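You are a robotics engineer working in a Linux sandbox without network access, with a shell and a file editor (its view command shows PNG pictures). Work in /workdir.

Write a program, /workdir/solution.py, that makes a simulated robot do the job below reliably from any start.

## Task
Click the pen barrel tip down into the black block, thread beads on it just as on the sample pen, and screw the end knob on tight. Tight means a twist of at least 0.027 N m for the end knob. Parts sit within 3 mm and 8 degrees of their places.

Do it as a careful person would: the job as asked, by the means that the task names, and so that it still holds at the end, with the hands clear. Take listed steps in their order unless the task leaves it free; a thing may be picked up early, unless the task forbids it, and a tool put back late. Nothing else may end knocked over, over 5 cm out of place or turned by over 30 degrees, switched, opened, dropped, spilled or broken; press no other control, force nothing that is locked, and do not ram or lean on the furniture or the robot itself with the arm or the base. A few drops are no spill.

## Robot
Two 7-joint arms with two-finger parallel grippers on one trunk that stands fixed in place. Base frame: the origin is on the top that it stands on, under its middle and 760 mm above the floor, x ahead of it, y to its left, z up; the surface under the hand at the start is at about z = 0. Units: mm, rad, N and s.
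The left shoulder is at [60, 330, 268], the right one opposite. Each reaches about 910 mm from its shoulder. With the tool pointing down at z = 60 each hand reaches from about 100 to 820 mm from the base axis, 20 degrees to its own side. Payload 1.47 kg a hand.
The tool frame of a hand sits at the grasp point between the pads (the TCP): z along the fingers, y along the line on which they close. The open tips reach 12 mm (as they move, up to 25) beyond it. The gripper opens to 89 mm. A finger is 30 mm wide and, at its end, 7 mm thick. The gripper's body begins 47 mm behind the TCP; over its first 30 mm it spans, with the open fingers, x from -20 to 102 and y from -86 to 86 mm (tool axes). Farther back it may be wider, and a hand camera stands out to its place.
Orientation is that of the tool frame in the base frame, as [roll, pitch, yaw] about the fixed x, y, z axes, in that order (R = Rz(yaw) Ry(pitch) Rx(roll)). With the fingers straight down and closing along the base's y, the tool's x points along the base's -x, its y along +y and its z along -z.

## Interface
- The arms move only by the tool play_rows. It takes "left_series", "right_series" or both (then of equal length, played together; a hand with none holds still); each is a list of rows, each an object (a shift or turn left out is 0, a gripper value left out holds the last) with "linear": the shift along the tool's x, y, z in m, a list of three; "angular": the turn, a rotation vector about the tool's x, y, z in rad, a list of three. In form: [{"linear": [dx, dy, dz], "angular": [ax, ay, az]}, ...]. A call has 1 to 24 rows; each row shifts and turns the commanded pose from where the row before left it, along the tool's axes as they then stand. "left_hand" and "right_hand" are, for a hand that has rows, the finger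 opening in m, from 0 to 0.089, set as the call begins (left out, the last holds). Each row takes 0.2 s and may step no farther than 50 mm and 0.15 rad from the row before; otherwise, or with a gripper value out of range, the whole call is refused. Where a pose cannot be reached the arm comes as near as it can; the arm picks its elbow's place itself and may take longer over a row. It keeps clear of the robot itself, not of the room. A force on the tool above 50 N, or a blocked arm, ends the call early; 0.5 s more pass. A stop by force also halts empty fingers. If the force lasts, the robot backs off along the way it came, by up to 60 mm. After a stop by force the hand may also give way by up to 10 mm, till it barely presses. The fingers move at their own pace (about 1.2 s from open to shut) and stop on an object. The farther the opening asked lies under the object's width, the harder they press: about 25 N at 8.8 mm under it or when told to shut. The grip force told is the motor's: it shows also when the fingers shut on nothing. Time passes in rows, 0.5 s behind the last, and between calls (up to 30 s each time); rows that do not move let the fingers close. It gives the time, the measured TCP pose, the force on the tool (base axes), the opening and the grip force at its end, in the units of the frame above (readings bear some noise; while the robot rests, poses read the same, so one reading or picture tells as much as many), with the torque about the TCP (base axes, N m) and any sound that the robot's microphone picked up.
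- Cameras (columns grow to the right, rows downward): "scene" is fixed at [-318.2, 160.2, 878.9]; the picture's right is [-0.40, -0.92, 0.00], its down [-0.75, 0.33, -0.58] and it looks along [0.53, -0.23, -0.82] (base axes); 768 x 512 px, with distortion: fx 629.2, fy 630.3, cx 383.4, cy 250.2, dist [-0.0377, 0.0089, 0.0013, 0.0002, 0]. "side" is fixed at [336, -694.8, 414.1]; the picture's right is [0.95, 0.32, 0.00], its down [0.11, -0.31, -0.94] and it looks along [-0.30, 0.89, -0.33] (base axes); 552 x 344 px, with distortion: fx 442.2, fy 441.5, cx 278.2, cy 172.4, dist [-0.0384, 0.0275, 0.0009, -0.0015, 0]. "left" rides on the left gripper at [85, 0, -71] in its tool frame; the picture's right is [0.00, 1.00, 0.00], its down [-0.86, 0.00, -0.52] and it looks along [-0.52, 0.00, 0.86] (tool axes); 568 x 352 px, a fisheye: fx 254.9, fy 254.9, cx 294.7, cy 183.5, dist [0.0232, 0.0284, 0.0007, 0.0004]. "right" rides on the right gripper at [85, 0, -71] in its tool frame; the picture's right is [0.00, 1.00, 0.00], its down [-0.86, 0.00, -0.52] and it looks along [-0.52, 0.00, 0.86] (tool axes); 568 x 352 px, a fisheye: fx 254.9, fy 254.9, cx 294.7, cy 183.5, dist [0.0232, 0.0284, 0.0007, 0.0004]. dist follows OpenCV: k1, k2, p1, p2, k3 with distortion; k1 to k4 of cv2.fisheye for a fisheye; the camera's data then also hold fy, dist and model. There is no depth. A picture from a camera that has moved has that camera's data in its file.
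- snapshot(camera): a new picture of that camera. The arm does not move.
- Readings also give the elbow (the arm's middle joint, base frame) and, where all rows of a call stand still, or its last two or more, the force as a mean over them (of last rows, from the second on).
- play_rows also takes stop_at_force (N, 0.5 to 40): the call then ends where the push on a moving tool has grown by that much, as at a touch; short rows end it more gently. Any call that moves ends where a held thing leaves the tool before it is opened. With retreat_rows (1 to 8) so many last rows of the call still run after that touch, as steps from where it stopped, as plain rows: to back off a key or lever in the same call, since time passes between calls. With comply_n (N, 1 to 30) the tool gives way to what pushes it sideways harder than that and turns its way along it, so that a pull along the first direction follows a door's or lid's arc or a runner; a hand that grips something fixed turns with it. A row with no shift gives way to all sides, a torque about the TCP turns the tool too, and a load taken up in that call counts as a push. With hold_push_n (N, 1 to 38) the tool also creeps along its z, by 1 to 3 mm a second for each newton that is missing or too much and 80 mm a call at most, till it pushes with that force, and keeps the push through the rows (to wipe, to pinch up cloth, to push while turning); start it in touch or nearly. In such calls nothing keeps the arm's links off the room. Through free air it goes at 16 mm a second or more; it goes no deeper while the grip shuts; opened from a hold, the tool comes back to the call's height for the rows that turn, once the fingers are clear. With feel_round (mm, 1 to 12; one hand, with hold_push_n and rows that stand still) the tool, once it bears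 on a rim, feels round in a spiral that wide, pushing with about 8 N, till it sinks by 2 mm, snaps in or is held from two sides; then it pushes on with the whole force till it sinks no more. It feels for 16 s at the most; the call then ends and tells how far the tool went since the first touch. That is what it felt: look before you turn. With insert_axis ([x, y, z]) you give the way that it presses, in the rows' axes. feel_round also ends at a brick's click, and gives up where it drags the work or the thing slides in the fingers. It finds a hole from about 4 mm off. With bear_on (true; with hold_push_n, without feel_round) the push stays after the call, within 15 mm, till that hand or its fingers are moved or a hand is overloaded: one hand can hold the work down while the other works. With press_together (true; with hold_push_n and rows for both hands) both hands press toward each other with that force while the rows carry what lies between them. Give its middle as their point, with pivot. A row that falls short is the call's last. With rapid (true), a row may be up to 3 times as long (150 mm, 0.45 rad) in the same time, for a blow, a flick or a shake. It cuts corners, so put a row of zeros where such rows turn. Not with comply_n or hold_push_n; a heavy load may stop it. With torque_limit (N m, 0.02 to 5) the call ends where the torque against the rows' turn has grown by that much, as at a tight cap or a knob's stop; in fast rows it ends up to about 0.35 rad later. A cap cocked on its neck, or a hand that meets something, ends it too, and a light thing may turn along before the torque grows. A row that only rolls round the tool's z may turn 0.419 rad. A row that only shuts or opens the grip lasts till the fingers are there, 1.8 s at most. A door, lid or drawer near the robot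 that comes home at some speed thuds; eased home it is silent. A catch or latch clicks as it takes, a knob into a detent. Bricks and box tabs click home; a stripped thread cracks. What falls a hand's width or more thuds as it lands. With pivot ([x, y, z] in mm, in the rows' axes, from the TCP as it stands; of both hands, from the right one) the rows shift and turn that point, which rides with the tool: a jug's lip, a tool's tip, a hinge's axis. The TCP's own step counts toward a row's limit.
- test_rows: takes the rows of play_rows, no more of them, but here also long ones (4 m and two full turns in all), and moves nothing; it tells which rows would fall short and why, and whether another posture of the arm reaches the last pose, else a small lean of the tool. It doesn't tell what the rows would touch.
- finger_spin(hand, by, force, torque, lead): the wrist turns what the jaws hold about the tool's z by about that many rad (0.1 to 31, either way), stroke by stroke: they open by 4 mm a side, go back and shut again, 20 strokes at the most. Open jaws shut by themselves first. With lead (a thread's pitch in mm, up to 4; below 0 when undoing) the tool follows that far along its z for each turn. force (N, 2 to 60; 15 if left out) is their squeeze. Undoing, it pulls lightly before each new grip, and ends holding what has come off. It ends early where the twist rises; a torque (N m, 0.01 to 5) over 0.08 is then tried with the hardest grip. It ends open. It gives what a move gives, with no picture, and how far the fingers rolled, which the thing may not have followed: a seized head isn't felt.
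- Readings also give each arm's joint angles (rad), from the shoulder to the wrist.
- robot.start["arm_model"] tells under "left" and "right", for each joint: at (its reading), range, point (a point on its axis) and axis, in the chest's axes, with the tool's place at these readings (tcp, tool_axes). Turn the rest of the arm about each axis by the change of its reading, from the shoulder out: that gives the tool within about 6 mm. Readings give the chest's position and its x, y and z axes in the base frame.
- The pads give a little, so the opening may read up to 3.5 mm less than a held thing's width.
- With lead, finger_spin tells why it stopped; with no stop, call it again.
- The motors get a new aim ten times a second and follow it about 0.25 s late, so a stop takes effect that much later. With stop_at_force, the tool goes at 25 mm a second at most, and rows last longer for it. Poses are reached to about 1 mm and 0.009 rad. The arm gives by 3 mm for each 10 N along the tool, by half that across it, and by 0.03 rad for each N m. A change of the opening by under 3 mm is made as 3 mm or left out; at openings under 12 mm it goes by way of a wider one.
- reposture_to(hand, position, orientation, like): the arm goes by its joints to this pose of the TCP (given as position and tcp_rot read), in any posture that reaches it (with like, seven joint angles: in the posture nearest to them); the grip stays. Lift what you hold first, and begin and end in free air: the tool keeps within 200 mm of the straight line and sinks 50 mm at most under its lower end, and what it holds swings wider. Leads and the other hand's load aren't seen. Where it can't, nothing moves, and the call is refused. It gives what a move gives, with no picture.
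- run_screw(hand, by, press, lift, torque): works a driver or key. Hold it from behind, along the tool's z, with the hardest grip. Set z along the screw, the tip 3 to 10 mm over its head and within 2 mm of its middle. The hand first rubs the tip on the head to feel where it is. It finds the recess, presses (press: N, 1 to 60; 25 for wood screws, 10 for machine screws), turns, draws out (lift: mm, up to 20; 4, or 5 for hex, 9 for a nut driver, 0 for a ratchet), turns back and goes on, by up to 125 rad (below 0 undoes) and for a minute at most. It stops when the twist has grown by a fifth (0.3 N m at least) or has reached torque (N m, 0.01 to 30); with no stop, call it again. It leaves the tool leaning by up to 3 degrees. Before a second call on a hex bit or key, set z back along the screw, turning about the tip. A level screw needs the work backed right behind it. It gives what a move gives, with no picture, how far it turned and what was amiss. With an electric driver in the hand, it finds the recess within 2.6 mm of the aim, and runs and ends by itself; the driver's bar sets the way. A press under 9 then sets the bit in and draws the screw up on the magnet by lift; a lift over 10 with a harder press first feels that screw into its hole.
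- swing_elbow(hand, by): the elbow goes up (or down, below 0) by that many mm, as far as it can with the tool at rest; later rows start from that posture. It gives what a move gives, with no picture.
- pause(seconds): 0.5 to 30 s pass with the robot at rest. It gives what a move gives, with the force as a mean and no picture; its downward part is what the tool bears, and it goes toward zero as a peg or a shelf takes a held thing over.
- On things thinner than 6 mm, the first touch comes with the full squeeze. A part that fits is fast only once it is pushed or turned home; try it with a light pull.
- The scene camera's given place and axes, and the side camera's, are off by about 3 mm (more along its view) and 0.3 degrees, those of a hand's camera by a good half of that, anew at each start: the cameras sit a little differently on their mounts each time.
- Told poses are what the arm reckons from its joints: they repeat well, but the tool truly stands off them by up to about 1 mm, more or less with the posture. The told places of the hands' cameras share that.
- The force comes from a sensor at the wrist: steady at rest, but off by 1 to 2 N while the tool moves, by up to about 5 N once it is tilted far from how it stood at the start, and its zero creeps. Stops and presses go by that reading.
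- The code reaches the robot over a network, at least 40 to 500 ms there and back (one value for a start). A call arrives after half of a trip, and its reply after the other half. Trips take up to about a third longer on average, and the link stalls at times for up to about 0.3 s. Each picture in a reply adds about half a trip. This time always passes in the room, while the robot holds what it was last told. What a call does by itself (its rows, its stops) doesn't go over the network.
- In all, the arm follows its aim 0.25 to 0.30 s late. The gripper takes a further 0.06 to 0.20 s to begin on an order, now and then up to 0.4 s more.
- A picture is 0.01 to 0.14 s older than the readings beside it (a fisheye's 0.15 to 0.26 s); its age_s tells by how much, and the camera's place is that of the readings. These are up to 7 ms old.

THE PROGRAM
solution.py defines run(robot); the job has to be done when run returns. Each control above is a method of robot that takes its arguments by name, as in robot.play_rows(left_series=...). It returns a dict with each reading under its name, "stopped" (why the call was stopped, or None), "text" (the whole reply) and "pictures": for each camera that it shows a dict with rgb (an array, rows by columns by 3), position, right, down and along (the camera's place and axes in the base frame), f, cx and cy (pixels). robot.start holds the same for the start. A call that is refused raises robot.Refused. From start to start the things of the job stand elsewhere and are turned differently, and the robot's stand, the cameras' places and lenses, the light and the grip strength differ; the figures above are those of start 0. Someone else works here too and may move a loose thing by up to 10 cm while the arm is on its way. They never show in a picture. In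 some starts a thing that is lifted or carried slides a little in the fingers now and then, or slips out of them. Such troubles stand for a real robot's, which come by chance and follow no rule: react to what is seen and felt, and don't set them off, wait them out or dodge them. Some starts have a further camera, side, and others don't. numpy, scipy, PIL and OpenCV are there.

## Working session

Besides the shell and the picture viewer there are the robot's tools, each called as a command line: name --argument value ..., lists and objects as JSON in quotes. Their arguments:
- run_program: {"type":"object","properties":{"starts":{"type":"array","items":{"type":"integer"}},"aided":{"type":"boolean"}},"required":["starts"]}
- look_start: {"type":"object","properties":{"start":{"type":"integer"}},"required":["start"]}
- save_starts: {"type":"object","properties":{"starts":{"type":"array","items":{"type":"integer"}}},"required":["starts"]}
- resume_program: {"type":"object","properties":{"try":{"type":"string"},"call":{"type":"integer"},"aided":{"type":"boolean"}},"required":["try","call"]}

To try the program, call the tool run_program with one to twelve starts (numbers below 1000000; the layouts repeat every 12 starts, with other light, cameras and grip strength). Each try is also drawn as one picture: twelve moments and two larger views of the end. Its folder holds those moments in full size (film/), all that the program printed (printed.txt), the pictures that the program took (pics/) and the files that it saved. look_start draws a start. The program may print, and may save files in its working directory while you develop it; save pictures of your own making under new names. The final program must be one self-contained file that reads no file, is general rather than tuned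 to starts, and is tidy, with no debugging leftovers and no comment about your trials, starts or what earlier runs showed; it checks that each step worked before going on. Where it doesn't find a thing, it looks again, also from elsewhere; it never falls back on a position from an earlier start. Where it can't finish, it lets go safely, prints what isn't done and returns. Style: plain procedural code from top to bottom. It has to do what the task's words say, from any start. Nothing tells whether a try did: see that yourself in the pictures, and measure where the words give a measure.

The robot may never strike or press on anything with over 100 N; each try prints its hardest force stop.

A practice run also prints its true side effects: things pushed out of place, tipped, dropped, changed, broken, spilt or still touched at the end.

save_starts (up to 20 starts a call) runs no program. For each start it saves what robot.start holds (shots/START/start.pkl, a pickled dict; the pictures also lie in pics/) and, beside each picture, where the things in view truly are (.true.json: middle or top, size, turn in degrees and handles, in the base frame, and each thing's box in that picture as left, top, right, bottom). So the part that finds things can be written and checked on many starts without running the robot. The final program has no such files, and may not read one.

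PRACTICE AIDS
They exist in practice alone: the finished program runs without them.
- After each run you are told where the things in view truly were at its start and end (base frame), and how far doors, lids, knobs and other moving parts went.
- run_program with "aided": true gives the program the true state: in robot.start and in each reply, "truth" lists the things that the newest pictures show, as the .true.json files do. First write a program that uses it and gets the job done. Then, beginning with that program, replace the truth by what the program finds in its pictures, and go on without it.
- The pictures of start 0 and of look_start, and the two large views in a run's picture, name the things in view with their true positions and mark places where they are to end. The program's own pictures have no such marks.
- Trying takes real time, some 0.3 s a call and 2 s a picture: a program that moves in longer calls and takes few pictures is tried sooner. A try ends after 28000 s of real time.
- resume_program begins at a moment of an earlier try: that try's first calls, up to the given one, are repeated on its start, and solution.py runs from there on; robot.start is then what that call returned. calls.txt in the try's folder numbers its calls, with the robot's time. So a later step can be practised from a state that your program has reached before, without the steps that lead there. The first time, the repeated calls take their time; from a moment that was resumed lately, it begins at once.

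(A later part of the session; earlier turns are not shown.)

```bash
cd /workdir && cat src/o_thread.py dev/hook.py dev/s5.py sm.sh lg.sh
```

```text
# ---------------------------------------------------------------- threading the beads and screwing the knob on

STANDOFF = 18.0  # from the rod's end up to a held part, while both are looked at
NUDGES = [np.zeros(3)] * 2 + [2 * heading(toward) for toward in (0, 180, 120, 300, 240, 60)]
PITCH = 0.5
TWIST = 0.04  # N m, safely over what counts as tight


def set_pen(tip):
    WORK["tip"] = tip
    ROOM["pen"] = (tip * [1, 1, 0.5], np.array([8, 8, tip[2] / 2]), 0)


def stack_top(stack):
    """The height up to which the beads of these kinds fill the rod."""
    return SHOULDER + sum(2 * HALF[kind] for kind in stack)


def on_rod(height):
    """The point of the rod at a height."""
    return WORK["tip"] - (ROD_TOP - height) * UP


def go_over_rod(robot, point, lean=0.0, depth=30.0):
    """Stand a point of the right hand at the standoff over the rod's end, with room to go down to a depth."""
    for azimuths in ([0], [-30, -15, 15, 30], np.arange(45, 316, 15)):
        turned = [tool_axes(toward, lean) for toward in azimuths]
        ways = [[(WORK["tip"] + rise * UP - axes @ point, axes) for rise in (STANDOFF + 40, STANDOFF, -depth)] for axes in turned]
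        way = go(robot, "right", ways, spare=("pen",), least=12 if lean == 0 else 0)
        if way:
            settle(robot, "right", *way[1])
            return
    raise Trouble("the hand cannot get over the rod")


def find_pen_again(robot, stack, attempt):
    views = overview(robot, attempt)
    foot, rating = find_upright_pen(views, stack_top(stack), WORK["sample"]) if len(views) > 1 else (None, 0)
    log('pen again', foot, rating)  #DEV
    if rating > 1.5:
        set_block(*fit_block(views, foot, 0)[:2])
        set_pen(foot + WORK["tip"] * UP)


def feel_rod(robot):
    """Touch the rod's end with the shut fingers: that proves the barrel is home and gives the height to work from."""
    park(robot, "left")
    for attempt in range(3):
        set_fingers(robot, "right", 0)
        go_over_rod(robot, [0, 0, TIP])
        shift(robot, "right", (8 - STANDOFF) * UP)
        touched = touch_down(robot, "right", 14)
        height = pose("right")[0][2] - TIP + 0.6
        shift(robot, "right", 50 * UP)
        log('rod', touched, height)  #DEV
        if touched and abs(height - ROD_TOP) < 4:
            set_pen(WORK["tip"] * [1, 1, 0] + height * UP)
            return
        find_pen_again(robot, [], attempt)
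    raise Trouble("the barrel does not stand home in the block")


def fit_top_bead(view, stack, span):
    return fit_part([view], stack[-1], on_rod(stack_top(stack) - HALF[stack[-1]]), span)


def find_rod(view, stack, span):
    """The rod's end, by itself or, where little of it is bare, by the top bead; None if it is not within span."""
    bare = ROD_TOP - stack_top(stack)
    tip, rating = fit_rod_tip(view, WORK["tip"], span, bare) if bare > 10 else fit_top_bead(view, stack, span)
    log('rod seen', (tip - WORK["tip"])[:2], rating)  #DEV
    return np.array([*tip[:2], WORK["tip"][2]]) if rating > 1.4 else None


def bring_to_rod(robot, kind, held, stack, nudge):
    """Bring the held part to just over the rod's end, seeing both in one picture, and renew held. Tells whether it is there."""
    for attempt in range(4):
        go_over_rod(robot, held + [0, 0, HALF[kind]])
        if not holds("right"):
            return False
        view = look(robot, "right")
        place, axes = pose("right")
        middle, rating = fit_part([view], kind, place + axes @ held, [7, 1.2], plane=axes.T[:2])
        log('aim', kind, (middle - place) @ axes, rating, true_near(middle))  #DEV
        tip = find_rod(view, stack, 4 + 2 * attempt)
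        if tip is not None:
            set_pen(tip)
            held[:] = (middle - place) @ axes
            shift(robot, "right", tip + (HALF[kind] + 2.5) * UP - middle + nudge)
            return holds("right")
        shift(robot, "right", 40 * UP)
        find_pen_again(robot, stack, attempt)
    raise Trouble("the rod is not to be seen")


def bead_is_seen(robot, kind, stack):
    """Whether a look from over the rod plainly shows a further bead on the stack."""
    view = look(robot, "right")
    gain = fit_top_bead(view, stack + [kind], 1.2)[1] - (fit_top_bead(view, stack, 1.2)[1] if stack else 1.15)
    log('on?', kind, gain)  #DEV
    gain -= 9 * (np.random.default_rng().random() < FORCE_FEEL)  #DEV
    return gain > 0.3


def bead_is_felt(robot, kind, stack):
    """Whether the finger tips, going down on both sides of the rod, meet a further bead on the stack."""
    high, point, top = pose("right")[0][2] + 20, np.array([-11, 0, TIP]), on_rod(stack_top(stack))
    set_fingers(robot, "right", 7.5)
    go_over_rod(robot, point, 15, WORK["tip"][2] - top[2])
    axes = pose("right")[1]
    move(robot, "right", top + 1.5 * UP - axes @ point, step=3, stop_at_force=3)
    height = (pose("right")[0] + axes @ point - top)[2]
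    log('felt', height, 'of', 2 * HALF[kind])  #DEV
    shift(robot, "right", (high - pose("right")[0][2]) * UP)
    return height > HALF[kind] + 1


def thread_bead(robot, kind, held, stack):
    """Slide the held bead onto the rod and let it go. Tells whether it is on."""
    deepest = min(30, ROD_TOP - stack_top(stack) - 1.5)
    for nudge in NUDGES:
        if bring_to_rod(robot, kind, held, stack, nudge):
            mouth = pose("right")[0] - 2.5 * UP
            if not touch_down(robot, "right", 2.5 + 8, 6):
                move(robot, "right", mouth - deepest * UP, step=4, stop_at_force=6)
            depth = mouth[2] - pose("right")[0][2]
            log('thread', kind, 'depth', depth, 'of', deepest, gap("right"))  #DEV
            if depth > 11 and holds("right"):
                open_fingers(robot, "right", PART_OPEN)
                move(robot, "right", mouth + 42 * UP)
                if bead_is_seen(robot, kind, stack) or bead_is_felt(robot, kind, stack):
                    return True
                SLIPS.append(on_rod(0) * [1, 1, 0])
                return False
            held[2] -= depth  # the touch shows how far the bead has slid in the fingers
            move(robot, "right", mouth + 42 * UP)
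        if not holds("right"):
            return bead_is_felt(robot, kind, stack)
    put_back(robot, "right")
    return False


def start_knob(robot, held, stack):
    """Press the held knob on the rod's end and turn it, till a light pull shows that the thread has taken it."""
    for nudge in NUDGES:
        if not bring_to_rod(robot, "knob", held, stack, nudge):
            return False
        mouth = pose("right")[0] - 2.5 * UP
        touch_down(robot, "right", 2.5 + 8, 3)
        depth = mouth[2] - pose("right")[0][2]
        log('knob touch', depth)  #DEV
        for _ in range(2):
            play(robot, "right", [{"angular": [0, 0, 0.3]}] * 4, hold_push_n=3, pivot=[held[0], held[1], 0])
            stopped = shift(robot, "right", 5 * UP, step=1, stop_at_force=5)
            log('knob pull', stopped)  #DEV
            if stopped and holds("right"):
                return True
            touch_down(robot, "right", 8, 3)
        held[2] -= depth
        shift(robot, "right", 45 * UP)
    return False


def screw_knob(robot, held, stack):
    """Screw the held knob on until the twist twice in a row shows it tight. Tells whether the thread took it."""
    if not start_knob(robot, held, stack):
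        if holds("right"):
            put_back(robot, "right")
        return False
    place, rolled, tight = WORK["tip"] + (TIP - 0.5) * UP, 0.0, 0
    log('knob started', pose("right")[0] - place)  #DEV
    open_fingers(robot, "right", WIDTH["knob"] + 8)
    for _ in range(14):
        settle(robot, "right", place - min(PITCH * rolled / (2 * np.pi), 3.5) * UP, tool_axes(azimuth(pose("right")[1][:, 0])))
        reply = note(robot.finger_spin(hand="right", by=6, lead=PITCH, torque=TWIST, force=15))
        log('spin', reply["fingers rolled"], reply["stopped"], pose("right")[0] - place, NOW["right_moment"], reply.get("heard"))  #DEV
        rolled += reply["fingers rolled"]
        tight = tight + 1 if "twist" in (reply["stopped"] or "") and (not tight or reply["fingers rolled"] < 1) else 0
        if tight == 2:
            break
    shift(robot, "right", 50 * UP)
    look(robot, "right"); log('knob end', rolled, true_near(WORK["tip"] + 2 * UP))  #DEV
    if tight < 2:
        raise Trouble("the knob does not come tight")
    return True


# ---------------------------------------------------------------- the job

def put_on(robot, still_wanted, stack):
    """Put the next part on the pen, anew if it gets lost or will not go on."""
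    kind = still_wanted[0][0]
    for _ in range(5):
        held = fetch(robot, still_wanted)
        if screw_knob(robot, held, stack) if kind == "knob" else thread_bead(robot, kind, held, stack):
            return
        WORK["parts"] = []
    raise Trouble(f"the next part ({kind}) does not go onto the rod")


def run(robot):
    note(robot.start)
    for hand in OTHER:
        view_of(hand, robot.start["pictures"][hand])
    to_do = ["seating the barrel", "threading the beads", "screwing the knob on tight"]
    try:
        find_layout(robot)
        wanted = read_sample(robot)
        seat_barrel(robot)
        feel_rod(robot)
        SLIPS.clear()
        to_do.pop(0)
        kinds = [kind for kind, _ in wanted]
        for k in range(len(wanted) - 1):
            put_on(robot, wanted[k:], kinds[:k])
        to_do.pop(0)
        put_on(robot, wanted[-1:], kinds[:-1])
        print(f"Done: the barrel is seated, {len(wanted) - 1} beads are threaded and the knob is tight.")
    except (Trouble, robot.Refused) as trouble:
        print(f"Not done: {', '.join(to_do)}. Reason: {trouble}.")
        for hand in list(LOAD):
            put_back(robot, hand)
    for hand in OTHER:
        travel(robot, hand, PARK)
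import pickle, sys, traceback
np.set_printoptions(precision=2,suppress=True,linewidth=200)
SHOTS=[];TRUTH=[];FORCE_FEEL=0.05
KINDS={'round bead':'round','spacer bead':'spacer','end knob':'knob'}
def log(*a): print('%6.1f'%NOW.get('time_s',0),*['%.2f'%x if isinstance(x,(float,np.floating)) else x for x in a]);sys.stdout.flush()
def true_near(at,names=None):
    c=[t for t in TRUTH if names is None and t['name'] in KINDS or names and t['name'] in names]
    if not c: return ''
    t=min(c,key=lambda t:np.linalg.norm(t['centre']-at));return 'TRUE %s %s off %s tilt %s'%(t['name'][:5],t['centre'],(at-t['centre']).round(1),t['tilt'])
def log_parts(wanted):
    M=match(wanted,WORK['parts'])
    for w,p in zip(wanted,M):
        if p is None: log('  want',w[0],'NONE')
        else: log('  want',w[0],p['fits'][w[0]][0],'axis',p['fits'][w[0]][2].round(1),'misfit',misfit(w,p),'ratings',np.array([f[1] for f in p['fits'].values()]),p['tint'].round(),true_near(p['fits'][w[0]][0]))
    for p in WORK['parts']:
        if not any(p is m for m in M): log('  extra',p["foot"],p["rating"],'closed',p['closed'],p['tint'].round(),'least misfit',min(misfit(w,p) for w in wanted))
def look(robot,hand):
    robot.pause(seconds=0.5)
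    r=note(robot.snapshot(camera=hand));p=r['pictures'][hand]
    T=r.get('truth') or []
    if isinstance(T,dict): T=T.get('things',T)
    TRUTH[:]=T
    d={k:(np.asarray(v).tolist() if k!='rgb' else cv2.imencode('.png',np.asarray(v)[:,:,::-1])[1].tobytes()) for k,v in p.items()}
    f=sys._getframe(1);tag=f.f_code.co_name
    if tag=='view_from':
        f=f.f_back
        while f.f_code.co_name.startswith('<') or f.f_code.co_name=='views_round': f=f.f_back
        tag=f.f_code.co_name
    SHOTS.append(dict(tag=tag,camera=hand,pic=d,truth=list(T),now={k:v for k,v in NOW.items() if k.startswith(('left_','right_','time'))}))
    log('shot',len(SHOTS)-1,tag)
    v=view_of(hand,p);SHOTS[-1]['mount']=MOUNT[hand][0];SHOTS[-1]['work']={k:WORK[k] for k in ('tip','mat','block') if k in WORK}
    return v
real_run=globals().get('run')
def run(robot):
    out=sys.stdout;sys.stdout=open('log.txt','w')
    try: (globals().get('trial') or real_run)(robot)
    except Exception: print('CRASH',traceback.format_exc())
    finally: pickle.dump(SHOTS,open('shots.pkl','wb'));sys.stdout.flush()
real_move=move
def move(robot,hand,place,axes=None,step=40.0,**more):
    q=joints(hand);p0,a0=pose(hand);a1=a0 if axes is None else axes;n=int(np.linalg.norm(place-p0)/30)+1
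    out=real_move(robot,hand,place,axes,step,**more)
    if n>2 and not out:
        turn=Rotation.from_matrix(a0.T@a1).as_rotvec()
        for k in np.arange(1,n+1)/n: q,_=solve_joints(hand,q,p0+k*(place-p0),a0@Rotation.from_rotvec(k*turn).as_matrix(),3)
        d=np.abs(q-joints(hand)).max()
        if d>0.05: log('drift %.2f'%d,'room %.0f for %.0f'%(clearance(hand,joints(hand),gap(hand)),clearance(hand,q,gap(hand))),sys._getframe(1).f_code.co_name,joints(hand))
    return out
real_over=go_over_rod;DROPS=[];CH=np.random.default_rng()
def go_over_rod(robot,point,lean=0.0,depth=30.0):
    p=pose('right')[0]
    if holds('right') and len(DROPS)<3 and np.linalg.norm((p-WORK['tip'])[:2])>40 and CH.random()<0.3:
        part=CH.choice([0,0,CH.uniform(0.1,1)])
        if part:
            ways=[[(p+part*(WORK['tip']-p)*[1,1,0],tool_axes(a)),] for a in range(-90,91,15)]
            if not go(robot,'right',ways): part=0
        if holds('right'):
            LOAD.pop('right');a=pose('right');by=unit((WORK['tip']-p)*[1,1,0])*(30 if part else 0)+(0 if part else 20)*UP
            play(robot,'right',rows_between(a,(a[0]+by,a[1]),step=10),PART_OPEN)
            SLIPS.append(pose('right')[0]*[1,1,0]);DROPS.append(1);log('SLIP on purpose',pose('right')[0],part)
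    real_over(robot,point,lean,depth)
#!/bin/bash
# sm.sh NNN start from to [regex]
grep -E "${5:-fetch|rake |raked|carry|closer \[|no handling|unreach|SLIP|Not|Done|CRASH| grip |felt|put |no floor|near }" runs/$1_start$2/log.txt | grep -v drift | sed 's/np.float32//g; s/np.float64//g; s/array//g; s/[()]//g; s/\([0-9]\.[0-9]\)[0-9]*/\1/g; s/  */ /g; s/, / /g' | awk -v a=$3 -v b=$4 '($1+0>=a && $1+0<=b)||/^[NDC]/' | cut -c1-${W:-170}
#!/bin/bash
# lg.sh run-number [pattern]
for d in /workdir/runs/$1_start*; do echo "== $d"; grep -v ' shot \| go [a-z]* score\|   want\|   extra' $d/log.txt | grep -E "${2:-.}" | cut -c1-${3:-200}; done
```

```bash
cd /workdir && cat src/d_see.py src/e_mount.py src/f_parts.py src/g_things.py src/h_rod.py src/i_read.py
```

```text
# ---------------------------------------------------------------- pictures

MOUNT = {}  # hand: place and axes of its camera in the tool frame


def make_view(picture, place, axes, mount, opening=89.0):
    """A hand camera's picture, in Lab colours, with the camera's pose."""
    rgb = np.asarray(picture["rgb"], np.float32) / 255
    return {"lab": cv2.cvtColor(rgb, cv2.COLOR_RGB2Lab), "eye": place + axes @ mount[0], "axes": axes @ mount[1],
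            "focus": np.array([picture["f"], picture["fy"]]), "middle": np.array([picture["cx"], picture["cy"]]),
            "dist": picture["dist"], "gap": opening}


def project(view, points):
    d = (points - view["eye"]) @ view["axes"]
    out = np.maximum(np.hypot(d[..., 0], d[..., 1]), 1e-9)
    angle = np.arctan2(out, d[..., 2])
    return d[..., :2] * (angle * np.polyval([*view["dist"][::-1], 1], angle ** 2) / out)[..., None] * view["focus"] + view["middle"]


def colours(view, pixels):
    """Lab colours at pixel places of any shape."""
    flat = np.asarray(pixels, np.float32).reshape(-1, 2)
    padded = np.pad(flat, ((0, -len(flat) % 1024), (0, 0))).reshape(-1, 1024, 2)
    found = cv2.remap(view["lab"], padded, None, cv2.INTER_LINEAR, borderMode=cv2.BORDER_REPLICATE)
    return found.reshape(-1, 3)[:len(flat)].reshape(np.shape(pixels)[:-1] + (3,))


def unit(v):
    return v / np.maximum(np.linalg.norm(v, axis=-1, keepdims=True), 1e-9)


def signed_root(values):
    return np.sign(values) * np.sqrt(np.abs(values))


def changes(view, points, along, reach=1.0):
    """How the colour changes across an outline (from its right to its left) and along it, at each of its points."""
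    at = project(view, points)
    step = reach * unit(project(view, points + 0.05 * along) - at)
    return [colours(view, at + d) - colours(view, at - d) for d in (step[..., ::-1] * [1, -1], step)]


def edge(view, points, along, reach=1.0):
    """How plainly an edge of any colour follows an outline."""
    across, lengthwise = (np.sqrt(np.linalg.norm(c, axis=-1)) for c in changes(view, points, along, reach))
    return (across - lengthwise).mean(-1)


def dark_edge(view, points, along, reach=1.0):
    """How plainly an outline has something dark to its right."""
    return signed_root(changes(view, points, along, reach)[0][..., 0]).mean(-1)


def lines(segments, spacing):
    """Points along straight segments, and their directions."""
    points, along = [], []
    for a, b in np.asarray(segments, float):
        length = np.linalg.norm(b - a)
        count = max(int(length / spacing), 1)
        points.append(a + np.outer((np.arange(count) + 0.5) / count, b - a))
        along.append(np.tile((b - a) / length, (count, 1)))
    return np.concatenate(points), np.concatenate(along)


def search(rate, start, span, step, rounds=3):
    """The best values within span of start, by ever finer grids, and their rating; rate takes rows of values."""
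    best, span, step = (np.array(v, float) for v in np.broadcast_arrays(start, span, step))
    for _ in range(rounds + 1):
        ranges = [b + d * np.arange(-round(s / d), round(s / d) + 1) for b, s, d in zip(best, span, step)]
        tries = np.stack(np.meshgrid(*ranges, indexing="ij"), -1).reshape(-1, len(best))
        ratings = np.concatenate([rate(tries[k:k + 1500]) for k in range(0, len(tries), 1500)])
        best, span, step = tries[ratings.argmax()], np.minimum(span, step), step / 2
    return best, ratings.max()


# The outline of one wide open finger as its hand's camera sees it, in the tool frame.
FINGER_OUTLINE = np.array([
    [[15, 46.4, 10.7], [15, 52.0, 10.6]], [[15, 52.0, 11.3], [15, 52.2, -5.1]], [[10, 56.8, -1.5], [10, 56.9, -24.7]],
    [[-13.1, 44.4, 10.3], [13.5, 44.4, 10.4]], [[-14.1, 44.4, -24.2], [-14.1, 44.4, 8.7]],
    [[8, 65.3, -35.4], [8, 73.5, -43.6]]])


def find_mount(picture, place, axes):
    """Where a hand's camera truly sits, from the outline of the open fingers in its picture; and how clear that is."""
    told = (np.array(picture["position"]) - place) @ axes
    turn = Rotation.from_matrix(axes.T @ np.array([picture[k] for k in ("right", "down", "along")]).T).as_matrix()
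    view = make_view(picture, np.zeros(3), np.eye(3), (told, turn))
    points, along = lines(np.concatenate([FINGER_OUTLINE, FINGER_OUTLINE[:, ::-1] * [1, -1, 1]]), 1.5)
    offset, rating = search(lambda offsets: dark_edge(view, points - offsets[:, None], along), np.zeros(3), 7, 1, 4)
    return (told + offset, turn), rating


# ---------------------------------------------------------------- seeing the small parts

# Radius and height of rings round each part, from its lower to its upper face.
PROFILE = {"round": np.array([[5.4, -5.5], [6.6, -4], [7.4, -2], [7.7, 0], [7.4, 2], [6.6, 4], [5.4, 5.5]]),
           "spacer": np.array([[5.5, -2.75], [6.4, -1.2], [6.4, 1.2], [5.5, 2.75]]),
           "knob": np.array([[6.3, -6.5], [6.3, 4], [4.3, 6.5]])}
HALF = {kind: rings[-1, 1] for kind, rings in PROFILE.items()}
WIDTH = {kind: 2 * rings[:, 0].max() for kind, rings in PROFILE.items()}
BORE = 2.35
MAT_TOP = 6.0
WORST_MISFIT = 3.0


def circle(radius, axis, count=24):
    """Points of a circle about an axis, and its directions; seen from the axis' end, the inside is to the right."""
    u = unit(np.cross(axis, [0.48, 0.6, 0.64]))
    angles = np.linspace(0, 2 * np.pi, count, endpoint=False)[:, None]
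    out = np.cos(angles) * u + np.sin(angles) * np.cross(u, axis)
    return radius * out, np.cross(out, axis)


def silhouette(kind, axis, to_eye, count=36):
    """The outline of a part about its middle, seen from a direction."""
    out, _ = circle(1, to_eye, 90)
    rise = out @ axis
    level = out - np.outer(rise, axis)
    radius, height = PROFILE[kind].T
    ring = np.argmax(np.outer(np.linalg.norm(level, axis=1), radius) + np.outer(rise, height), 1)
    corners = unit(level) * radius[ring, None] + np.outer(height[ring], axis)
    corners = np.vstack([corners, corners[:1]])
    steps = np.diff(corners, axis=0)
    run = np.r_[0, np.cumsum(np.linalg.norm(steps - np.outer(steps @ to_eye, to_eye), axis=1))]
    points = np.stack([np.interp(np.arange(count) * run[-1] / count, run, corners[:, k]) for k in range(3)], 1)
    return points, unit(np.roll(points, -1, 0) - np.roll(points, 1, 0))


def part_rating(view, kind, middles, axis):
    """How plainly a part's outline, the rim of its near face and its bore show, for parts at these middles."""
    to_eye = unit(view["eye"] - middles.mean(0))
    upper = axis @ to_eye > 0
    points, along = silhouette(kind, axis, to_eye)
    outline = edge(view, middles[:, None] + points, along)
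    radius, height = PROFILE[kind][-1 if upper else 0]
    faces = middles[:, None] + height * axis
    points, along = circle(1, axis)
    rim = edge(view, faces + points * radius, along)
    bore = rim if kind == "knob" and upper else edge(view, faces + points * BORE, along)
    return (2 * outline + rim + bore) / 4


def closed_outline(view, kind, middle, axis):
    """How plainly the faintest stretches of a part's outline show; corners and edges of larger things fail this."""
    points, along = silhouette(kind, axis, unit(view["eye"] - middle))
    steps = edge(view, (middle + points)[:, None], along[:, None])
    return np.percentile(ndimage.uniform_filter1d(steps, 5, mode="wrap"), [10, 25]).mean()


def fit_part(views, kind, guess, span, axis=UP, plane=np.eye(3)[:2]):
    """The middle of a part within span of a guess, in the plane of two directions; and how plainly it shows."""
    step = min(np.linalg.norm(view["eye"] - guess) / view["focus"][0] for view in views)
    offset, rating = search(lambda offsets: np.mean([part_rating(view, kind, guess + offsets @ plane, axis) for view in views], 0),
                            [0, 0], span, step)
    return guess + offset @ plane, rating


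def rest_height(kind, axis):
    """How high the middle of a part lies over its floor."""
    radius, height = PROFILE[kind].T
    return np.max(radius * np.hypot(axis[0], axis[1]) - height * axis[2])


def tilted(tilt, toward):
    return np.sin(np.radians(tilt)) * heading(toward) + np.cos(np.radians(tilt)) * UP


def tint(lab):
    """A colour in terms that change little with the strength of the light."""
    lab = np.median(np.reshape(lab, (-1, 3)), 0)
    return np.array([20 * np.log(lab[0] + 16), *(100 * lab[1:] / (lab[0] + 16))])


def part_tint(views, middle):
    found = []
    for view in views:
        to_eye = unit(view["eye"] - middle)
        found.append(colours(view, project(view, middle + np.vstack([circle(r, to_eye, 16)[0] for r in (3, 4, 5)]))))
    return tint(found)


def roundness(view, points):
    """How plainly edges run round each place of a level 1 mm grid, at the distance of a part's outline."""
    lab = colours(view, project(view, points))
    slope = np.gradient(lab, axis=0) + 1j * np.gradient(lab, axis=1)
    grain = (slope ** 2).sum(-1) / ((np.abs(slope) ** 2).sum(-1) + 1) ** 0.75
    offsets = np.arange(-9, 10)[:, None] + 1j * np.arange(-9, 10)
    ring = (np.abs(offsets) > 1) & (np.abs(offsets) < 8.5)
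    kernel = ring * offsets ** 2 / np.maximum(np.abs(offsets), 1) ** 2 / ring.sum()
    return cv2.filter2D(grain.real, -1, kernel.real) + cv2.filter2D(grain.imag, -1, kernel.imag)


# ---------------------------------------------------------------- seeing the sample, the block and the barrel

BLOCK_HALF, BLOCK_TOP = 35.0, 48.0
MAT_HALF = np.array([83.0, 63.0, 3.0])
SHOULDER, STACK_TOP, ROD_TOP = 97.5, 175.5, 181.0  # heights on a pen that stands in its holder


def lattice(xs, ys, z):
    """Points of a level grid, indexed by x and y."""
    return np.stack(np.meshgrid(xs, ys, [z], indexing="ij"), -1)[:, :, 0].astype(float)


def in_sight(view, points):
    """Whether points fall into the part of the picture that the gripper leaves free."""
    u, v = np.moveaxis(project(view, points) - view["middle"], -1, 0)
    rows, columns = view["lab"].shape[:2]
    between = np.abs(u) < (view["gap"] / 2 - 3) * 1.75
    beside = np.abs(u) > view["gap"] * 1.3 + 35
    free = (v < 18) | (between & (v < 140)) | (beside & (v < 85))
    return free & (v > 4 - view["middle"][1]) & (np.abs(u + view["middle"][0] - columns / 2) < columns / 2 - 4) & (np.hypot(u, v) < 280)


def peaks(ratings, size, count):
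    """Indices of the highest local maxima."""
    tops = np.argwhere(ratings == ndimage.maximum_filter(ratings, size))
    return [tuple(i) for i in tops[np.argsort(-ratings[tuple(tops.T)])][:count]]


def upright_pen_rating(views, feet, top):
    """How much a column over each foot stands out, and in the same colours, in the views that show it."""
    points = feet[:, None] + np.outer(np.linspace(55, top - 2, 24), UP)
    middles, contrasts = [], []
    for view in views:
        across = unit(np.cross(points - view["eye"], UP))
        left, a, b, right = (colours(view, project(view, points + across * d)) for d in (-11, -3.5, 3.5, 11))
        middles.append((a + b) / 2)
        contrasts.append(np.sqrt(np.minimum(np.linalg.norm(a - left, axis=-1), np.linalg.norm(b - right, axis=-1))))
    sights = [in_sight(view, points) for view in views]
    pairs = [(np.minimum(contrasts[i], contrasts[k]) - 0.5 * np.sqrt(np.linalg.norm(middles[i] - middles[k], axis=-1)),
              sights[i] & sights[k]) for i in range(len(views)) for k in range(i)]
    return (sum(rating * both for rating, both in pairs) / np.maximum(sum(both for _, both in pairs), 1)).mean(-1)


def find_upright_pen(views, top, apart_from=(0, 0, 0)):
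    """The foot of an upright pen that is thick up to a height, and how plainly it shows."""
    feet = lattice(np.arange(-20, 400, 4), np.arange(-280, 280, 4), 0).reshape(-1, 3)
    feet = feet[(trunk_distance(feet + 100 * UP) > 30) & (np.linalg.norm(feet - apart_from, axis=1) > 50)]
    ratings = np.concatenate([upright_pen_rating(views, feet[k:k + 2000], top) for k in range(0, len(feet), 2000)])
    foot = feet[ratings.argmax()]
    offset, rating = search(lambda x: upright_pen_rating(views, foot + x @ np.eye(3)[:2], top), [0, 0], 4, 1, 1)
    return foot + [*offset, 0], rating


def placed(points, poses):
    """Points turned about z and shifted, for rows of x, y, z and yaw."""
    turns = Rotation.from_euler("z", poses[:, 3:], degrees=True).as_matrix()
    return np.einsum("nab,mb->nma", turns, points) + poses[:, None, :3]


def rectangle(half):
    """The sides of a level rectangle, clockwise."""
    corners = np.array([[1, 1, 0], [1, -1, 0], [-1, -1, 0], [-1, 1, 0], [1, 1, 0]]) * half
    return list(zip(corners, corners[1:]))


def hole_contrast(view, middles):
    points, along = circle(6.5, UP)
    return dark_edge(view, middles[:, None] + points, along, 1.5)


def fit_block(views, guess, span):
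    """The middle of the block's top and its yaw, and how plainly the dark square and its hole show."""
    points, along = lines(rectangle([BLOCK_HALF, BLOCK_HALF, 0]), 8)

    def rate(poses):
        outline, turned = placed(points, poses), placed(along, poses * [0, 0, 0, 1])
        square = np.mean([dark_edge(view, outline, turned, 1.5) for view in views], 0)
        hole = np.mean([hole_contrast(view, poses[:, :3]) for view in views], 0)
        return square + np.maximum(np.minimum(hole, 2 * square), 0)

    best, rating = search(rate, [*guess[:2], BLOCK_TOP, 0], [span, span, 0, 45], [2, 2, 1, 5])
    return best[:3], best[3], rating


def hole_corner(view, top, yaw):
    """The azimuth of a corner of the six-sided hole, which points at one of the block's sides."""
    angles = np.arange(0, 360, 5)
    rim = top + np.multiply.outer(np.arange(5.5, 8.1, 0.5), [heading(yaw + angle) for angle in angles])
    light = colours(view, project(view, rim))[..., 0].mean(0)
    return yaw if light @ np.cos(np.radians(6 * angles)) < 0 else yaw + 90


def find_block(views):
    points = lattice(np.arange(0, 380, 2), np.arange(-280, 280, 2), BLOCK_TOP)
    out = 2 * np.hypot(*np.mgrid[-15:16, -15:16])
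    hole, top = out <= 4, (out >= 10) & (out <= 30)
    guesses = []
    for view in views:
        light = np.log(colours(view, project(view, points))[..., 0] + 8)
        inner, mean = (cv2.filter2D(light, -1, k / k.sum()) for k in (hole, top))
        spread = np.sqrt(np.maximum(cv2.filter2D(light ** 2, -1, top / top.sum()) - mean ** 2, 0))
        ratings = mean - inner - 2 * spread - np.maximum(mean - 4, 0)
        guesses += [points[i] for i in peaks(ratings - 9 * (~in_sight(view, points) | (trunk_distance(points) < 25)), 15, 3)]
    fits = [fit_block([view for view in views if in_sight(view, guess)] or views, guess, 4) for guess in guesses]
    return max(fits, key=lambda fit: fit[2])


def fit_mat(views, guess, span):
    """The middle of the bead board's top and its yaw, as x, y, z, yaw; and how plainly its grey felt ends at its outline."""
    points, along = lines(rectangle(MAT_HALF - 2), 10)

    def rate(poses):
        outline, turned = placed(points, poses), placed(along, poses * [0, 0, 0, 1])
        steps = [signed_root(changes(view, outline, turned, 2)[0][..., 2]) for view in views]
        sights = [in_sight(view, outline) for view in views]
        return (np.sum(np.multiply(steps, sights), 0) / np.maximum(np.sum(sights, 0), 1)).mean(-1)

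    return search(rate, guess, span, [4, 4, 1, 5])


def find_mat(views):
    points = lattice(np.arange(-150, 380, 4), np.arange(-330, 330, 4), MAT_TOP)
    grey = seen = 0
    for view in views:
        lab, sight = colours(view, project(view, points)), in_sight(view, points)
        even = np.linalg.norm(np.gradient(lab, axis=(0, 1)), axis=(0, -1)) < 6
        grey += sight * even * (np.hypot(lab[..., 1], lab[..., 2]) < 0.27 * (lab[..., 0] + 16)) * (lab[..., 0] > 33)
        seen += sight
    share = (grey / np.maximum(seen, 1)) ** 2 * (trunk_distance(points) > 0)
    fits = [fit_mat(views, [*points[i], 0], [16, 16, 0, 90]) for i in peaks(ndimage.gaussian_filter(share, 10), 15, 3)]
    return max(fits, key=lambda fit: fit[1])


ROD = 1.5  # radius of the barrel's rod


def fit_rod_tip(view, guess, span, bare):
    """The middle of the upright rod's end, at the guess' height, and how plainly it shows; bare is the rod's free length."""
    side = ROD * unit(np.cross(guess - view["eye"], UP))
    disc = circle(ROD - 0.15, UP, 16)
    shank = lines([[s - UP, s - min(bare, 14) * UP] for s in (side, -side)], 1)
    beyond = lines([[s + 3.5 * UP, s + 7 * UP] for s in (side, -side)], 1)

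    def rate(offsets):
        tips = (guess + offsets @ np.eye(3)[:2])[:, None]
        end, below, above = (edge(view, tips + points, along) for points, along in (disc, shank, beyond))
        return 0.5 * end + 0.5 * below - 0.3 * np.maximum(above, 0)

    offset, rating = search(rate, [0, 0], span, 0.4)
    return guess + [*offset, 0], rating


KNOB_TINT = np.array([82.0, 3.0, 10.0])  # bare steel


def pen_axis(view, foot):
    """The foot of an upright pen, set right across the line of sight by the edges of its barrel."""
    side = unit(np.cross(foot - view["eye"], UP))
    points, along = lines([[foot + d * side + 62 * UP, foot + d * side + 92 * UP] for d in (-6, 6)], 1.5)
    offset, _ = search(lambda x: edge(view, points + x[:, None] * side, along, 1.5), [0], 5, 0.5, 1)
    return foot + offset * side


def read_pen(views, foot, top):
    """The beads of an upright pen, from its barrel up to about a height: a list of (kind, tint)."""
    heights = np.arange(SHOULDER - 2.5, top + 2.6, 0.5)
    ratings, tints = {}, {}
    for kind in ("round", "spacer"):
        levels = np.arange(0.25 - HALF[kind], HALF[kind], 0.5)
        radii = np.interp(levels, PROFILE[kind][:, 1], PROFILE[kind][:, 0])
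        outline, fronts = 0, []
        for view in views:
            middles = (pen_axis(view, foot) + np.outer(heights + HALF[kind], UP))[:, None]
            front = unit((view["eye"] - foot) * [1, 1, 0])
            for turn in (-90, -30, -15, 0, 15, 30, 90):
                points = np.outer(levels, UP) + np.outer(radii, about_z(turn) @ front)
                if abs(turn) == 90:
                    outline += edge(view, middles + points, unit(np.gradient(points, axis=0))) / (2 * len(views))
                else:
                    fronts.append(colours(view, project(view, middles + points)))
        rows = np.median(fronts, 0) * [0.4, 1, 1]
        uneven = np.sqrt(np.linalg.norm(rows - np.median(rows, 1, keepdims=True), axis=-1)).mean(-1)
        ratings[kind] = outline - uneven
        tints[kind] = [tint(patch[:, 2:-2]) for patch in np.swapaxes(fronts, 0, 1)]
    seams = 0
    for view in views:
        front = pen_axis(view, foot) + 6 * unit((view["eye"] - foot) * [1, 1, 0])
        below, above = (colours(view, project(view, front + np.outer(heights + d, UP))) for d in (-1.5, 1.5))
        seams += 2 * (np.sqrt(np.linalg.norm((above - below) * [0.4, 1, 1], axis=-1)) - 4) / len(views)
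    usual = np.percentile(ratings["round"], 60)
    best = [(seam if k <= 10 else -np.inf, []) for k, seam in enumerate(seams)]
    for k in range(len(heights)):
        for kind in ratings:
            for steps in round(4 * HALF[kind]) + np.array([-1, 0, 1]):
                if k + steps < len(heights):
                    rating = best[k][0] + (ratings[kind][k] - usual) * 2 * HALF[kind] + seams[k + steps] - 3
                    if rating > best[k + steps][0]:
                        best[k + steps] = (rating, best[k][1] + [(kind, tints[kind][k])])
    return max(best[-11:], key=lambda entry: entry[0])[1]
```

```bash
cd /workdir && cat src/j_barrel.py src/m_seat.py; cat dev/lib.py dev/data.py
```

```text
# Half of the barrel's outline, as (distance along its axis toward the rod, radius), from the place where it is held.
BARREL_OUTLINE = np.array([[[-51, 3], [-41, 6]], [[-41, 6], [26.5, 6]], [[26.5, 6], [26.5, 2]], [[30, ROD], [108, ROD]]])
BARREL_TIP = 60.5  # from where it is held


def lilac(lab):
    return lab[..., 1] - lab[..., 2]


def fit_barrel(views, guess, span):
    """The place to hold a lying barrel and the azimuth of its rod, as x, y, z, azimuth; and how plainly it shows."""
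    halves = [np.insert(BARREL_OUTLINE * [1, sign], 2, 0, axis=2) for sign in (1, -1)]
    points, along = lines(np.concatenate(halves), 3)
    ends = np.abs(along[:, 1]) > 0.1
    middle = np.outer(np.arange(-36, 24, 4), [1, 0, 0])

    def rate(poses):
        total = 0
        for view in views:
            outline, turned = placed(points, poses), placed(along, poses * [0, 0, 0, 1])
            total += edge(view, outline[:, ~ends], turned[:, ~ends], 1.2) + 0.3 * edge(view, outline[:, ends], turned[:, ends], 1.2)
            body, past, before = (lilac(colours(view, project(view, placed(part, poses)))).mean(-1)
                                  for part in (middle, middle[:2] + [66, 0, 0], middle[:2] + [55, 0, 0]))
            total += np.clip(body, -30, 10) / 40 + np.clip(before - past, 0, 40) / 80
        return total / len(views)

    return search(rate, guess, span, [2, 2, 3.25, 2])


def find_barrel(views):
    fits = []
    points = lattice(np.arange(-150, 380, 2), np.arange(-330, 330, 2), 13)
    for view in views:
        shade = ndimage.gaussian_filter(lilac(colours(view, project(view, points))), 0.7)
        ridge = (shade - ndimage.grey_opening(shade, (13, 13)) > 15) & (shade > 0) & in_sight(view, points)
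        labels, count = ndimage.label(ndimage.binary_closing(ridge, iterations=2))
        for label in np.flatnonzero(np.bincount(labels.ravel())[1:] > 80) + 1:
            spot = points[labels == label]
            _, spread, axes = np.linalg.svd(spot - spot.mean(0), full_matrices=False)
            length, width = spread[:2] * np.sqrt(12 / len(spot))
            if 40 < length < 100 and width < 22:
                fits += [fit_barrel([view], [*(spot.mean(0) + 8 * way)[:2], 13, azimuth(way)], [6, 6, 0, 4]) + (view,)
                         for way in (axes[0], -axes[0])]
    best = (None, -np.inf)
    for guess, _, view in sorted(fits, key=lambda fit: -fit[1])[:4]:
        seeing = [v for v in views if in_sight(v, guess[:3])]
        for height in (6, 19.5):
            place = guess[:3] + (guess[:3] - view["eye"]) * (height - guess[2]) / (guess[2] - view["eye"][2])
            best = max(best, fit_barrel(seeing, [*place, guess[3]], [2, 2, 0, 2]), key=lambda fit: fit[1])
    return best


# ---------------------------------------------------------------- clicking the barrel into the block

BARREL_OPEN = 25.0
SEAT_DEPTH = 38.0


def barrel_grip(barrel, lean):
    """The tool pose that takes a lying barrel, the camera toward its rod, and where in the tool frame it is then held."""
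    lowest = max(barrel[2] - 10.7, 0.8)
    beyond = (barrel[2] - lowest - 15 * np.sin(np.radians(lean))) / np.cos(np.radians(lean))
    axes, held = tool_axes(barrel[3], lean), np.array([0, 0, TIP - beyond])
    return barrel[:3] - axes @ held, axes, held


def barrel_way(robot, barrel):
    """Bring a hand high over the barrel. Gives the hand and its lean."""
    leans = (15, 25, 35, 5) if barrel[2] > 12 else (8, 0, 14)
    choices = []
    for hand in ("left", "right"):
        for lean in leans:
            place, axes, _ = barrel_grip(barrel, lean)
            way = [(place + 240 * UP, axes), (place, axes)]
            for score, _, _ in plan(hand, [way], BARREL_OPEN, enough=22, other=(PARK, 89))[:1]:
                choices.append((min(score, 15) - 0.01 * len(choices), hand, lean, way))
    log('barrel choices', [(round(c[0]), c[1], c[2]) for c in choices])  #DEV
    for score, hand, lean, way in sorted(choices, key=lambda choice: -choice[0])[:3]:
        park(robot, OTHER[hand])
        open_fingers(robot, hand, BARREL_OPEN)
        if go(robot, hand, [way], least=-2):
            return hand, lean
    raise Trouble("no hand gets at the barrel")


def pick_up_barrel(robot, barrel):
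    """Look closely at the barrel and take it. Gives the hand, its lean and the held point; None if that fails."""
    hand, lean = barrel_way(robot, barrel)
    high = pose(hand)
    views = [look(robot, hand)]
    move(robot, hand, barrel_grip(barrel, lean)[0] + 70 * UP)
    views.append(look(robot, hand))
    found, rating = max((fit_barrel(views, [*barrel[:2], height, barrel[3]], [10, 10, 0, 6]) for height in (6, 19.5)),
                        key=lambda fit: fit[1])
    log('barrel near', found, rating, true_near(found[:3] + 25 * heading(found[3]), ['pen barrel']))  #DEV
    if rating > 3 and found[2] == barrel[2]:
        place, axes, held = barrel_grip(found, lean)
        settle(robot, hand, place + 15 * UP, axes)
        if touch_down(robot, hand, 15, 3):
            shift(robot, hand, 3 * UP)
            shift(robot, hand, -2 * UP)
        if arrived(hand, place, axes, within=4):
            set_fingers(robot, hand, 0)
            if 10 < gap(hand) < 15:
                along = np.arange(-55, 110, 9.0)
                TAKEN[hand] = [(place + rise * UP, axes) for rise in (240, 25, 0)]
                LOAD[hand] = np.c_[held + np.outer(along, heading(found[3]) @ axes), np.where(along < 30, 7, 4)]
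            else:
                open_fingers(robot, hand, BARREL_OPEN)
    move(robot, hand, pose(hand)[0] * [1, 1, 0] + high[0] * UP)
    log('barrel held', holds(hand), gap(hand))  #DEV
    WORK["barrel"] = (found, rating if found[2] != barrel[2] else 0)
    return (hand, lean, held) if holds(hand) else None


def locate_block(robot, hand):
    """Look down at the block, past the held barrel; if it is gone, look for it from higher up."""
    guess = WORK["block"][0]
    for attempt, distance in enumerate((220, 340) * 3 + (220,)):
        views = view_from(robot, hand, guess, distance, np.arange(0, 360, 30) + 7 * attempt, 0, 55)
        top, yaw, rating = find_block(views) if views else (None, 0, 0)
        log('block', top, yaw, rating, true_near(top, ['steel pen block']) if views else '')  #DEV
        if rating > 6 and distance == 220 and np.linalg.norm(top - guess) < 30:
            set_block(top, hole_corner(views[0], top, yaw))
            return
        if rating > (6 if distance == 220 else 3.5):
            guess = top
    raise Trouble("the block is not to be seen")


def feed_barrel(robot, hand, mouth):
    """Feed the barrel down from the tool's height mouth, giving way sideways, till it clicks or jams. Gives which, and the depth."""
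    rest = force(hand)
    NOW.pop("heard", None)
    for _ in range(30):
        push, depth = force(hand) - rest, mouth - pose(hand)[0][2]
        if "snap" in NOW.get("heard", ""):
            return True, depth
        if push[2] > np.interp(depth, [10, 14, 23, 26], [6, 14, 14, 26]) or depth > SEAT_DEPTH + 12 or not holds(hand):
            break
        if shift(robot, hand, push * [0.15, 0.15, 0] - 2.5 * UP):
            break
    log('jam', depth, push)  #DEV
    return depth > SEAT_DEPTH - 3 and push[2] > 26, depth


def stand_barrel(robot, hand, lean, held):
    """Turn the barrel tip down, its corners in line with those of the hole, and click it in. Tells whether that worked."""
    top, corner = WORK["block"]
    by_corners = gap(hand) > 12
    ways = []
    for toward in corner + 30 * by_corners + np.arange(0, 360, 60):
        stops = [(200, 0), (30, 0), (-16, -24), (-SEAT_DEPTH, -24), (-SEAT_DEPTH, 24)]
        turned = [(rise, tool_axes(toward + twist, lean - 90)) for rise, twist in stops]
        ways.append([(top + (BARREL_TIP + rise) * UP - axes @ held, axes) for rise, axes in turned])
    way = go(robot, hand, ways, spare=("block",), least=8) or go(robot, hand, [way[:2] for way in ways], least=8)
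    if not way or not holds(hand):
        return False
    (place, axes), clicked = way[1], False
    settle(robot, hand, place, axes)
    view = look(robot, hand)
    offset, rating = search(lambda x: hole_contrast(view, top + x @ np.eye(3)[:2]), [0, 0], 6, 1)
    log('hole', offset, rating, 'gap', gap(hand), 'az', azimuth(axes[:, 2]), corner)  #DEV
    if rating > 3 and holds(hand) and by_corners == (gap(hand) > 12):
        move(robot, hand, place + [*offset / 2, -26], axes)
        for twist in (0, 12, -12, 24, -24):
            if twist:
                shift(robot, hand, 6 * UP)
                turned = about_z(twist) @ axes
                move(robot, hand, pose(hand)[0] + (pose(hand)[1] - turned) @ held, turned)
            clicked, depth = feed_barrel(robot, hand, place[2] - 30)
            log('feed', clicked, depth, force(hand))  #DEV
            if clicked or not 12 < depth < 25 or not holds(hand):
                break
    if clicked:
        shift(robot, hand, -4 * UP, stop_at_force=12)
    if clicked or not holds(hand):
        open_fingers(robot, hand, 30)
        shift(robot, hand, -60 * unit(pose(hand)[1][:, 2] * [1, 1, 0]))
    shift(robot, hand, (way[0][0][2] - pose(hand)[0][2]) * UP)
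    return clicked


def seat_barrel(robot):
    for attempt in range(6):
        barrel, rating = WORK["barrel"]
        log('barrel', barrel, rating)  #DEV
        grip = pick_up_barrel(robot, barrel) if rating > 2.9 else None
        for _ in range(3):
            if grip and holds(grip[0]):
                locate_block(robot, grip[0])
                if stand_barrel(robot, *grip):
                    set_pen(WORK["block"][0] * [1, 1, 0] + ROD_TOP * UP)
                    return
        if LOAD:
            break
        if WORK["barrel"][1] <= 2.9:
            WORK["barrel"] = find_barrel(overview(robot, attempt))
    raise Trouble("the barrel does not go into the block")


import glob,sys,json,pickle,time
sys.path[:0]=['/workdir','/workdir/dev']
for _f in sorted(glob.glob('/workdir/src/*.py')): exec(compile(open(_f).read(),_f,'exec'))
np.set_printoptions(precision=2,suppress=True,linewidth=170)
def truth(s):
    return json.load(open(f'/workdir/shots/{s%12}/pics/000_scene.true.json'))['things']
def room_from(s):
    T=truth(s); g=lambda n:[t for t in T if t['name']==n]
    b=g('steel pen block')[0]; sp=[152,90] if s%12 in (2,3,5) else [202,140]
    ROOM.clear()
    ROOM['block']=(np.array(b['centre']),np.array([35,35,24]),b['yaw'])
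    ROOM['stand']=(np.array([*sp,24]),np.array([30,32,24]),0)
    ROOM['sample']=(np.array([*sp,95]),np.array([8,8,95]),0)
    return b,g('pen barrel')[0],g('round bead')+g('spacer bead'),g('end knob')[0]
def why(hand,q,opening,other=None):
    pts,rad=arm_balls(hand,q,opening,LOAD.get(hand)); link=np.concatenate([LINK_BALLS[:,0],np.full(len(rad)-len(LINK_BALLS),7)])
    out={}
    def put(n,d): i=np.argmin(d); out[n]=(round(float(d[i])),int(link[i]),int(i-len(LINK_BALLS)) if link[i]==7 else int(i))
    put('trunk',np.where(link>=3,trunk_distance(pts)-rad,999))
    put('table',np.where(np.arange(len(rad))<len(LINK_BALLS)+len(HAND_BALLS),pts[:,2]-rad,999))
    for n,b in ROOM.items(): put(n,box_distance(pts,*b)-rad)
    fp,fr=arm_balls(OTHER[hand],*(other or (joints(OTHER[hand]),gap(OTHER[hand]))))
    put('other',np.where(link>=3,(np.linalg.norm(pts[:,None]-fp,axis=-1)-fr).min(1)-rad,999))
    put('own',np.where(link>=6,(np.linalg.norm(pts[:,None]-pts[link<=2],axis=-1)-rad[link<=2]).min(1)-rad,999))
    return {k:v for k,v in out.items() if v[0]<30}

def log(*a): print(*a)
exec(open('/workdir/dev/lib.py').read())
import cam,os
from cam import shots,RUNS,RUNS2,tool,fgap,grid,crop,things,gam
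def mounts(run,L):
    M={}
    s=int(run.split('start')[1])
    for h in('left','right'):
        S=[x for x in L if x['camera']==h and fgap(x)>88]
        if S: M[h]=find_mount(S[0]['pic'],*tool(S[0]))[0]
        elif s<20:
            d=pickle.load(open(f'/workdir/shots/{s}/start.pkl','rb'))
            M[h]=find_mount(d['pictures'][h],np.array(d[h+'_position']),Rotation.from_euler('xyz',d[h+'_tcp_rot']).as_matrix())[0]
    return M
def views(run,pick=lambda t:True):
    L=shots(run);M=mounts(run,L) if 'mount' not in L[0] else {};out=[]
    for s in L:
        if s['camera']!='scene' and pick(s['tag']):
            v=make_view(s['pic'],*tool(s),s.get('mount') or M.get(s['camera']) or M['right'],fgap(s));v.update(work=s.get('work'),now=s['now'],tag=s['tag'],truth=s['truth'],rgb=s['pic']['rgb'],tool=tool(s),gap=fgap(s),run=run,hand=s['camera'],pic=s['pic']);out.append(v)
    return out
def flat(v,o,a,b,ha,hb,ppm,g=0.8):
    x=np.arange(-ha,ha,1/ppm)+0.5/ppm;y=np.arange(-hb,hb,1/ppm)+0.5/ppm
    m=project(v,np.array(o,float)+x[None,:,None]*np.array(a)+y[:,None,None]*np.array(b)).astype(np.float32)
    return gam(cv2.remap(v['rgb'],m,None,cv2.INTER_CUBIC)[:,:,::-1].copy(),g)
def zoom(v,P,h=24,k=4,marks=(),label=None,g=0.8,hv=None):
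    c=project(v,np.array(P,float));hv=hv or h
    Mx=np.array([[k,0,-k*(c[0]-h)],[0,k,-k*(c[1]-hv)]])
    im=gam(cv2.warpAffine(v['rgb'],Mx,(int(2*h*k),int(2*hv*k)),flags=cv2.INTER_CUBIC)[:,:,::-1].copy(),g)
    for i,m in enumerate(marks):
        for u in project(v,np.array(m,float)).reshape(-1,2):
            q=Mx@[*u,1];cv2.circle(im,(int(round(q[0])),int(round(q[1]))),0 if k<4 else 1,[(0,255,0),(0,0,255),(255,0,0)][i%3],-1)
    if label is not None: cv2.putText(im,str(label),(2,12),0,0.42,(255,255,255),1)
    return im
def tget(v,*n): return [t for t in v['truth'] if t['name'] in n]
def true_sample(run): return np.array([152,90.] if int(run.split('start')[1])%12 in(2,3,5) else [202,140.])
def table(rows,nkey,names=''):
    G={}
    for r in rows: G.setdefault(tuple(r[:nkey]),[]).append(r[nkey:])
    print(names)
    for k,v in sorted(G.items()):
        v=np.array(v,float);print(*k,len(v),' | '.join('%.2f±%.2f'%(m,s) for m,s in zip(v.mean(0),v.std(0))))
```

```bash
cd /workdir && W=200 ./sm.sh 035 192 1040 1420
```

```text
1059.5 closer [144.7 64.4 0. ] [144.8 63.9 5.5 ] 2.3 [0. 0. 1.] 0.6 1.8 'TRUE round [145.0 64.0 6.0] off [-0.2 -0. -0.5] tilt 0'
1059.5 fetch round [144.8 63.9 0. ] 2.3 [0. 0. 1.] attempt 3
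1068.2 near round [-0.0 -0.9 0. ] [1.5 1.3 1.2] [68. 7. 21.] misfit 0.1 TRUE round [145.0 64.0 6.0] off [-0.2 -1. -0.5] tilt 0
1188.3 closer [143.9 63.2 0. ] [144.4 63.8 5.5 ] 2.2 [0. 0. 1.] 0.5 2.3 'TRUE round [145.0 64.0 6.0] off [-0.6 -0.2 -0.5] tilt 0'
1188.3 fetch round [144.4 63.8 0. ] 2.2 [0. 0. 1.] attempt 4
1197.0 near round [0.5 0.2 0. ] [1.4 1.2 1.1 ] [67. 7. 20.] misfit 0.1 TRUE round [145.0 64.0 6.0] off [-0. 0. -0.5] tilt 0
1326.9 closer [144.2 63.4 0. ] [144.5 63.6 5.5 ] 2.0 [0. 0. 1.] 0.5 2.4 'TRUE round [145.0 64.0 6.0] off [-0.5 -0.3 -0.5] tilt 0'
1326.9 fetch round [144.5 63.6 0. ] 2.0 [0. 0. 1.] attempt 5
1335.4 near round [0.6 0.2 0. ] [1.4 1.3 1.0] [68. 8. 22.] misfit 0.1 TRUE round [145.0 64.0 6.0] off [ 0.2 -0. -0.5] tilt 0
Not done: threading the beads screwing the knob on tight. Reason: the next part round cannot be found or taken.
```

```bash
cd /workdir && awk '$1+0>=1059 && $1+0<=1090' runs/035_start192/log.txt | grep -v want | cut -c1-200; grep -n "10[67][0-9]\.\|108[0-9]\." runs/035_start192/calls.txt | cut -c1-260 | head -30
```

```text
1059.5 closer [144.76  64.45   0.  ] ((array([144.84,  63.99,   5.5 ]), np.float32(2.305), array([0., 0., 1.])), np.float32(0.60719085), np.float64(1.857946773370107), 'TRUE round [145.0, 64.0, 6.0] o
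1059.5 fetch round [144.84  63.99   0.  ] (np.float32(2.305), array([0., 0., 1.])) attempt 3
1064.1 go right score 14 az 135
1064.1 tight 13.59 13
1065.8 drift 0.08 room 14 for 15 come_near [ 2.06  0.02 -0.68  2.45  0.02  0.68 -0.99]
1068.2 shot 95 grip_part
1068.2 near round [-0.07 -0.96  0.  ] [1.58 1.34 1.21] [68.  7. 21.] misfit 0.13 TRUE round [145.0, 64.0, 6.0] off [-0.2 -1.  -0.5] tilt 0
1077.6 go right score 29 az 100
1079.0 shot 96 survey
1084.2 go right score 29 az 10
1085.4 shot 97 survey
1087.8 detour right 1.19 24 3
699:699 1064.1 s reposture_to
700:700 1064.2 s test_rows
701:701 1065.8 s play_rows
702:702 1068.2 s play_rows
703:703 1069.2 s pause
704:704 1069.3 s snapshot
705:705 1070.7 s play_rows
706:706 1071.5 s play_rows
707:707 1072.6 s play_rows
708:708 1073.4 s play_rows
709:709 1075.2 s play_rows
710:710 1076.0 s play_rows
711:711 1077.6 s reposture_to
712:712 1079.0 s play_rows
713:713 1080.0 s pause
714:714 1080.1 s snapshot
715:715 1081.7 s play_rows
716:716 1084.2 s reposture_to
717:717 1085.4 s play_rows
718:718 1086.5 s pause
719:719 1086.5 s snapshot
720:720 1087.8 s play_rows
```

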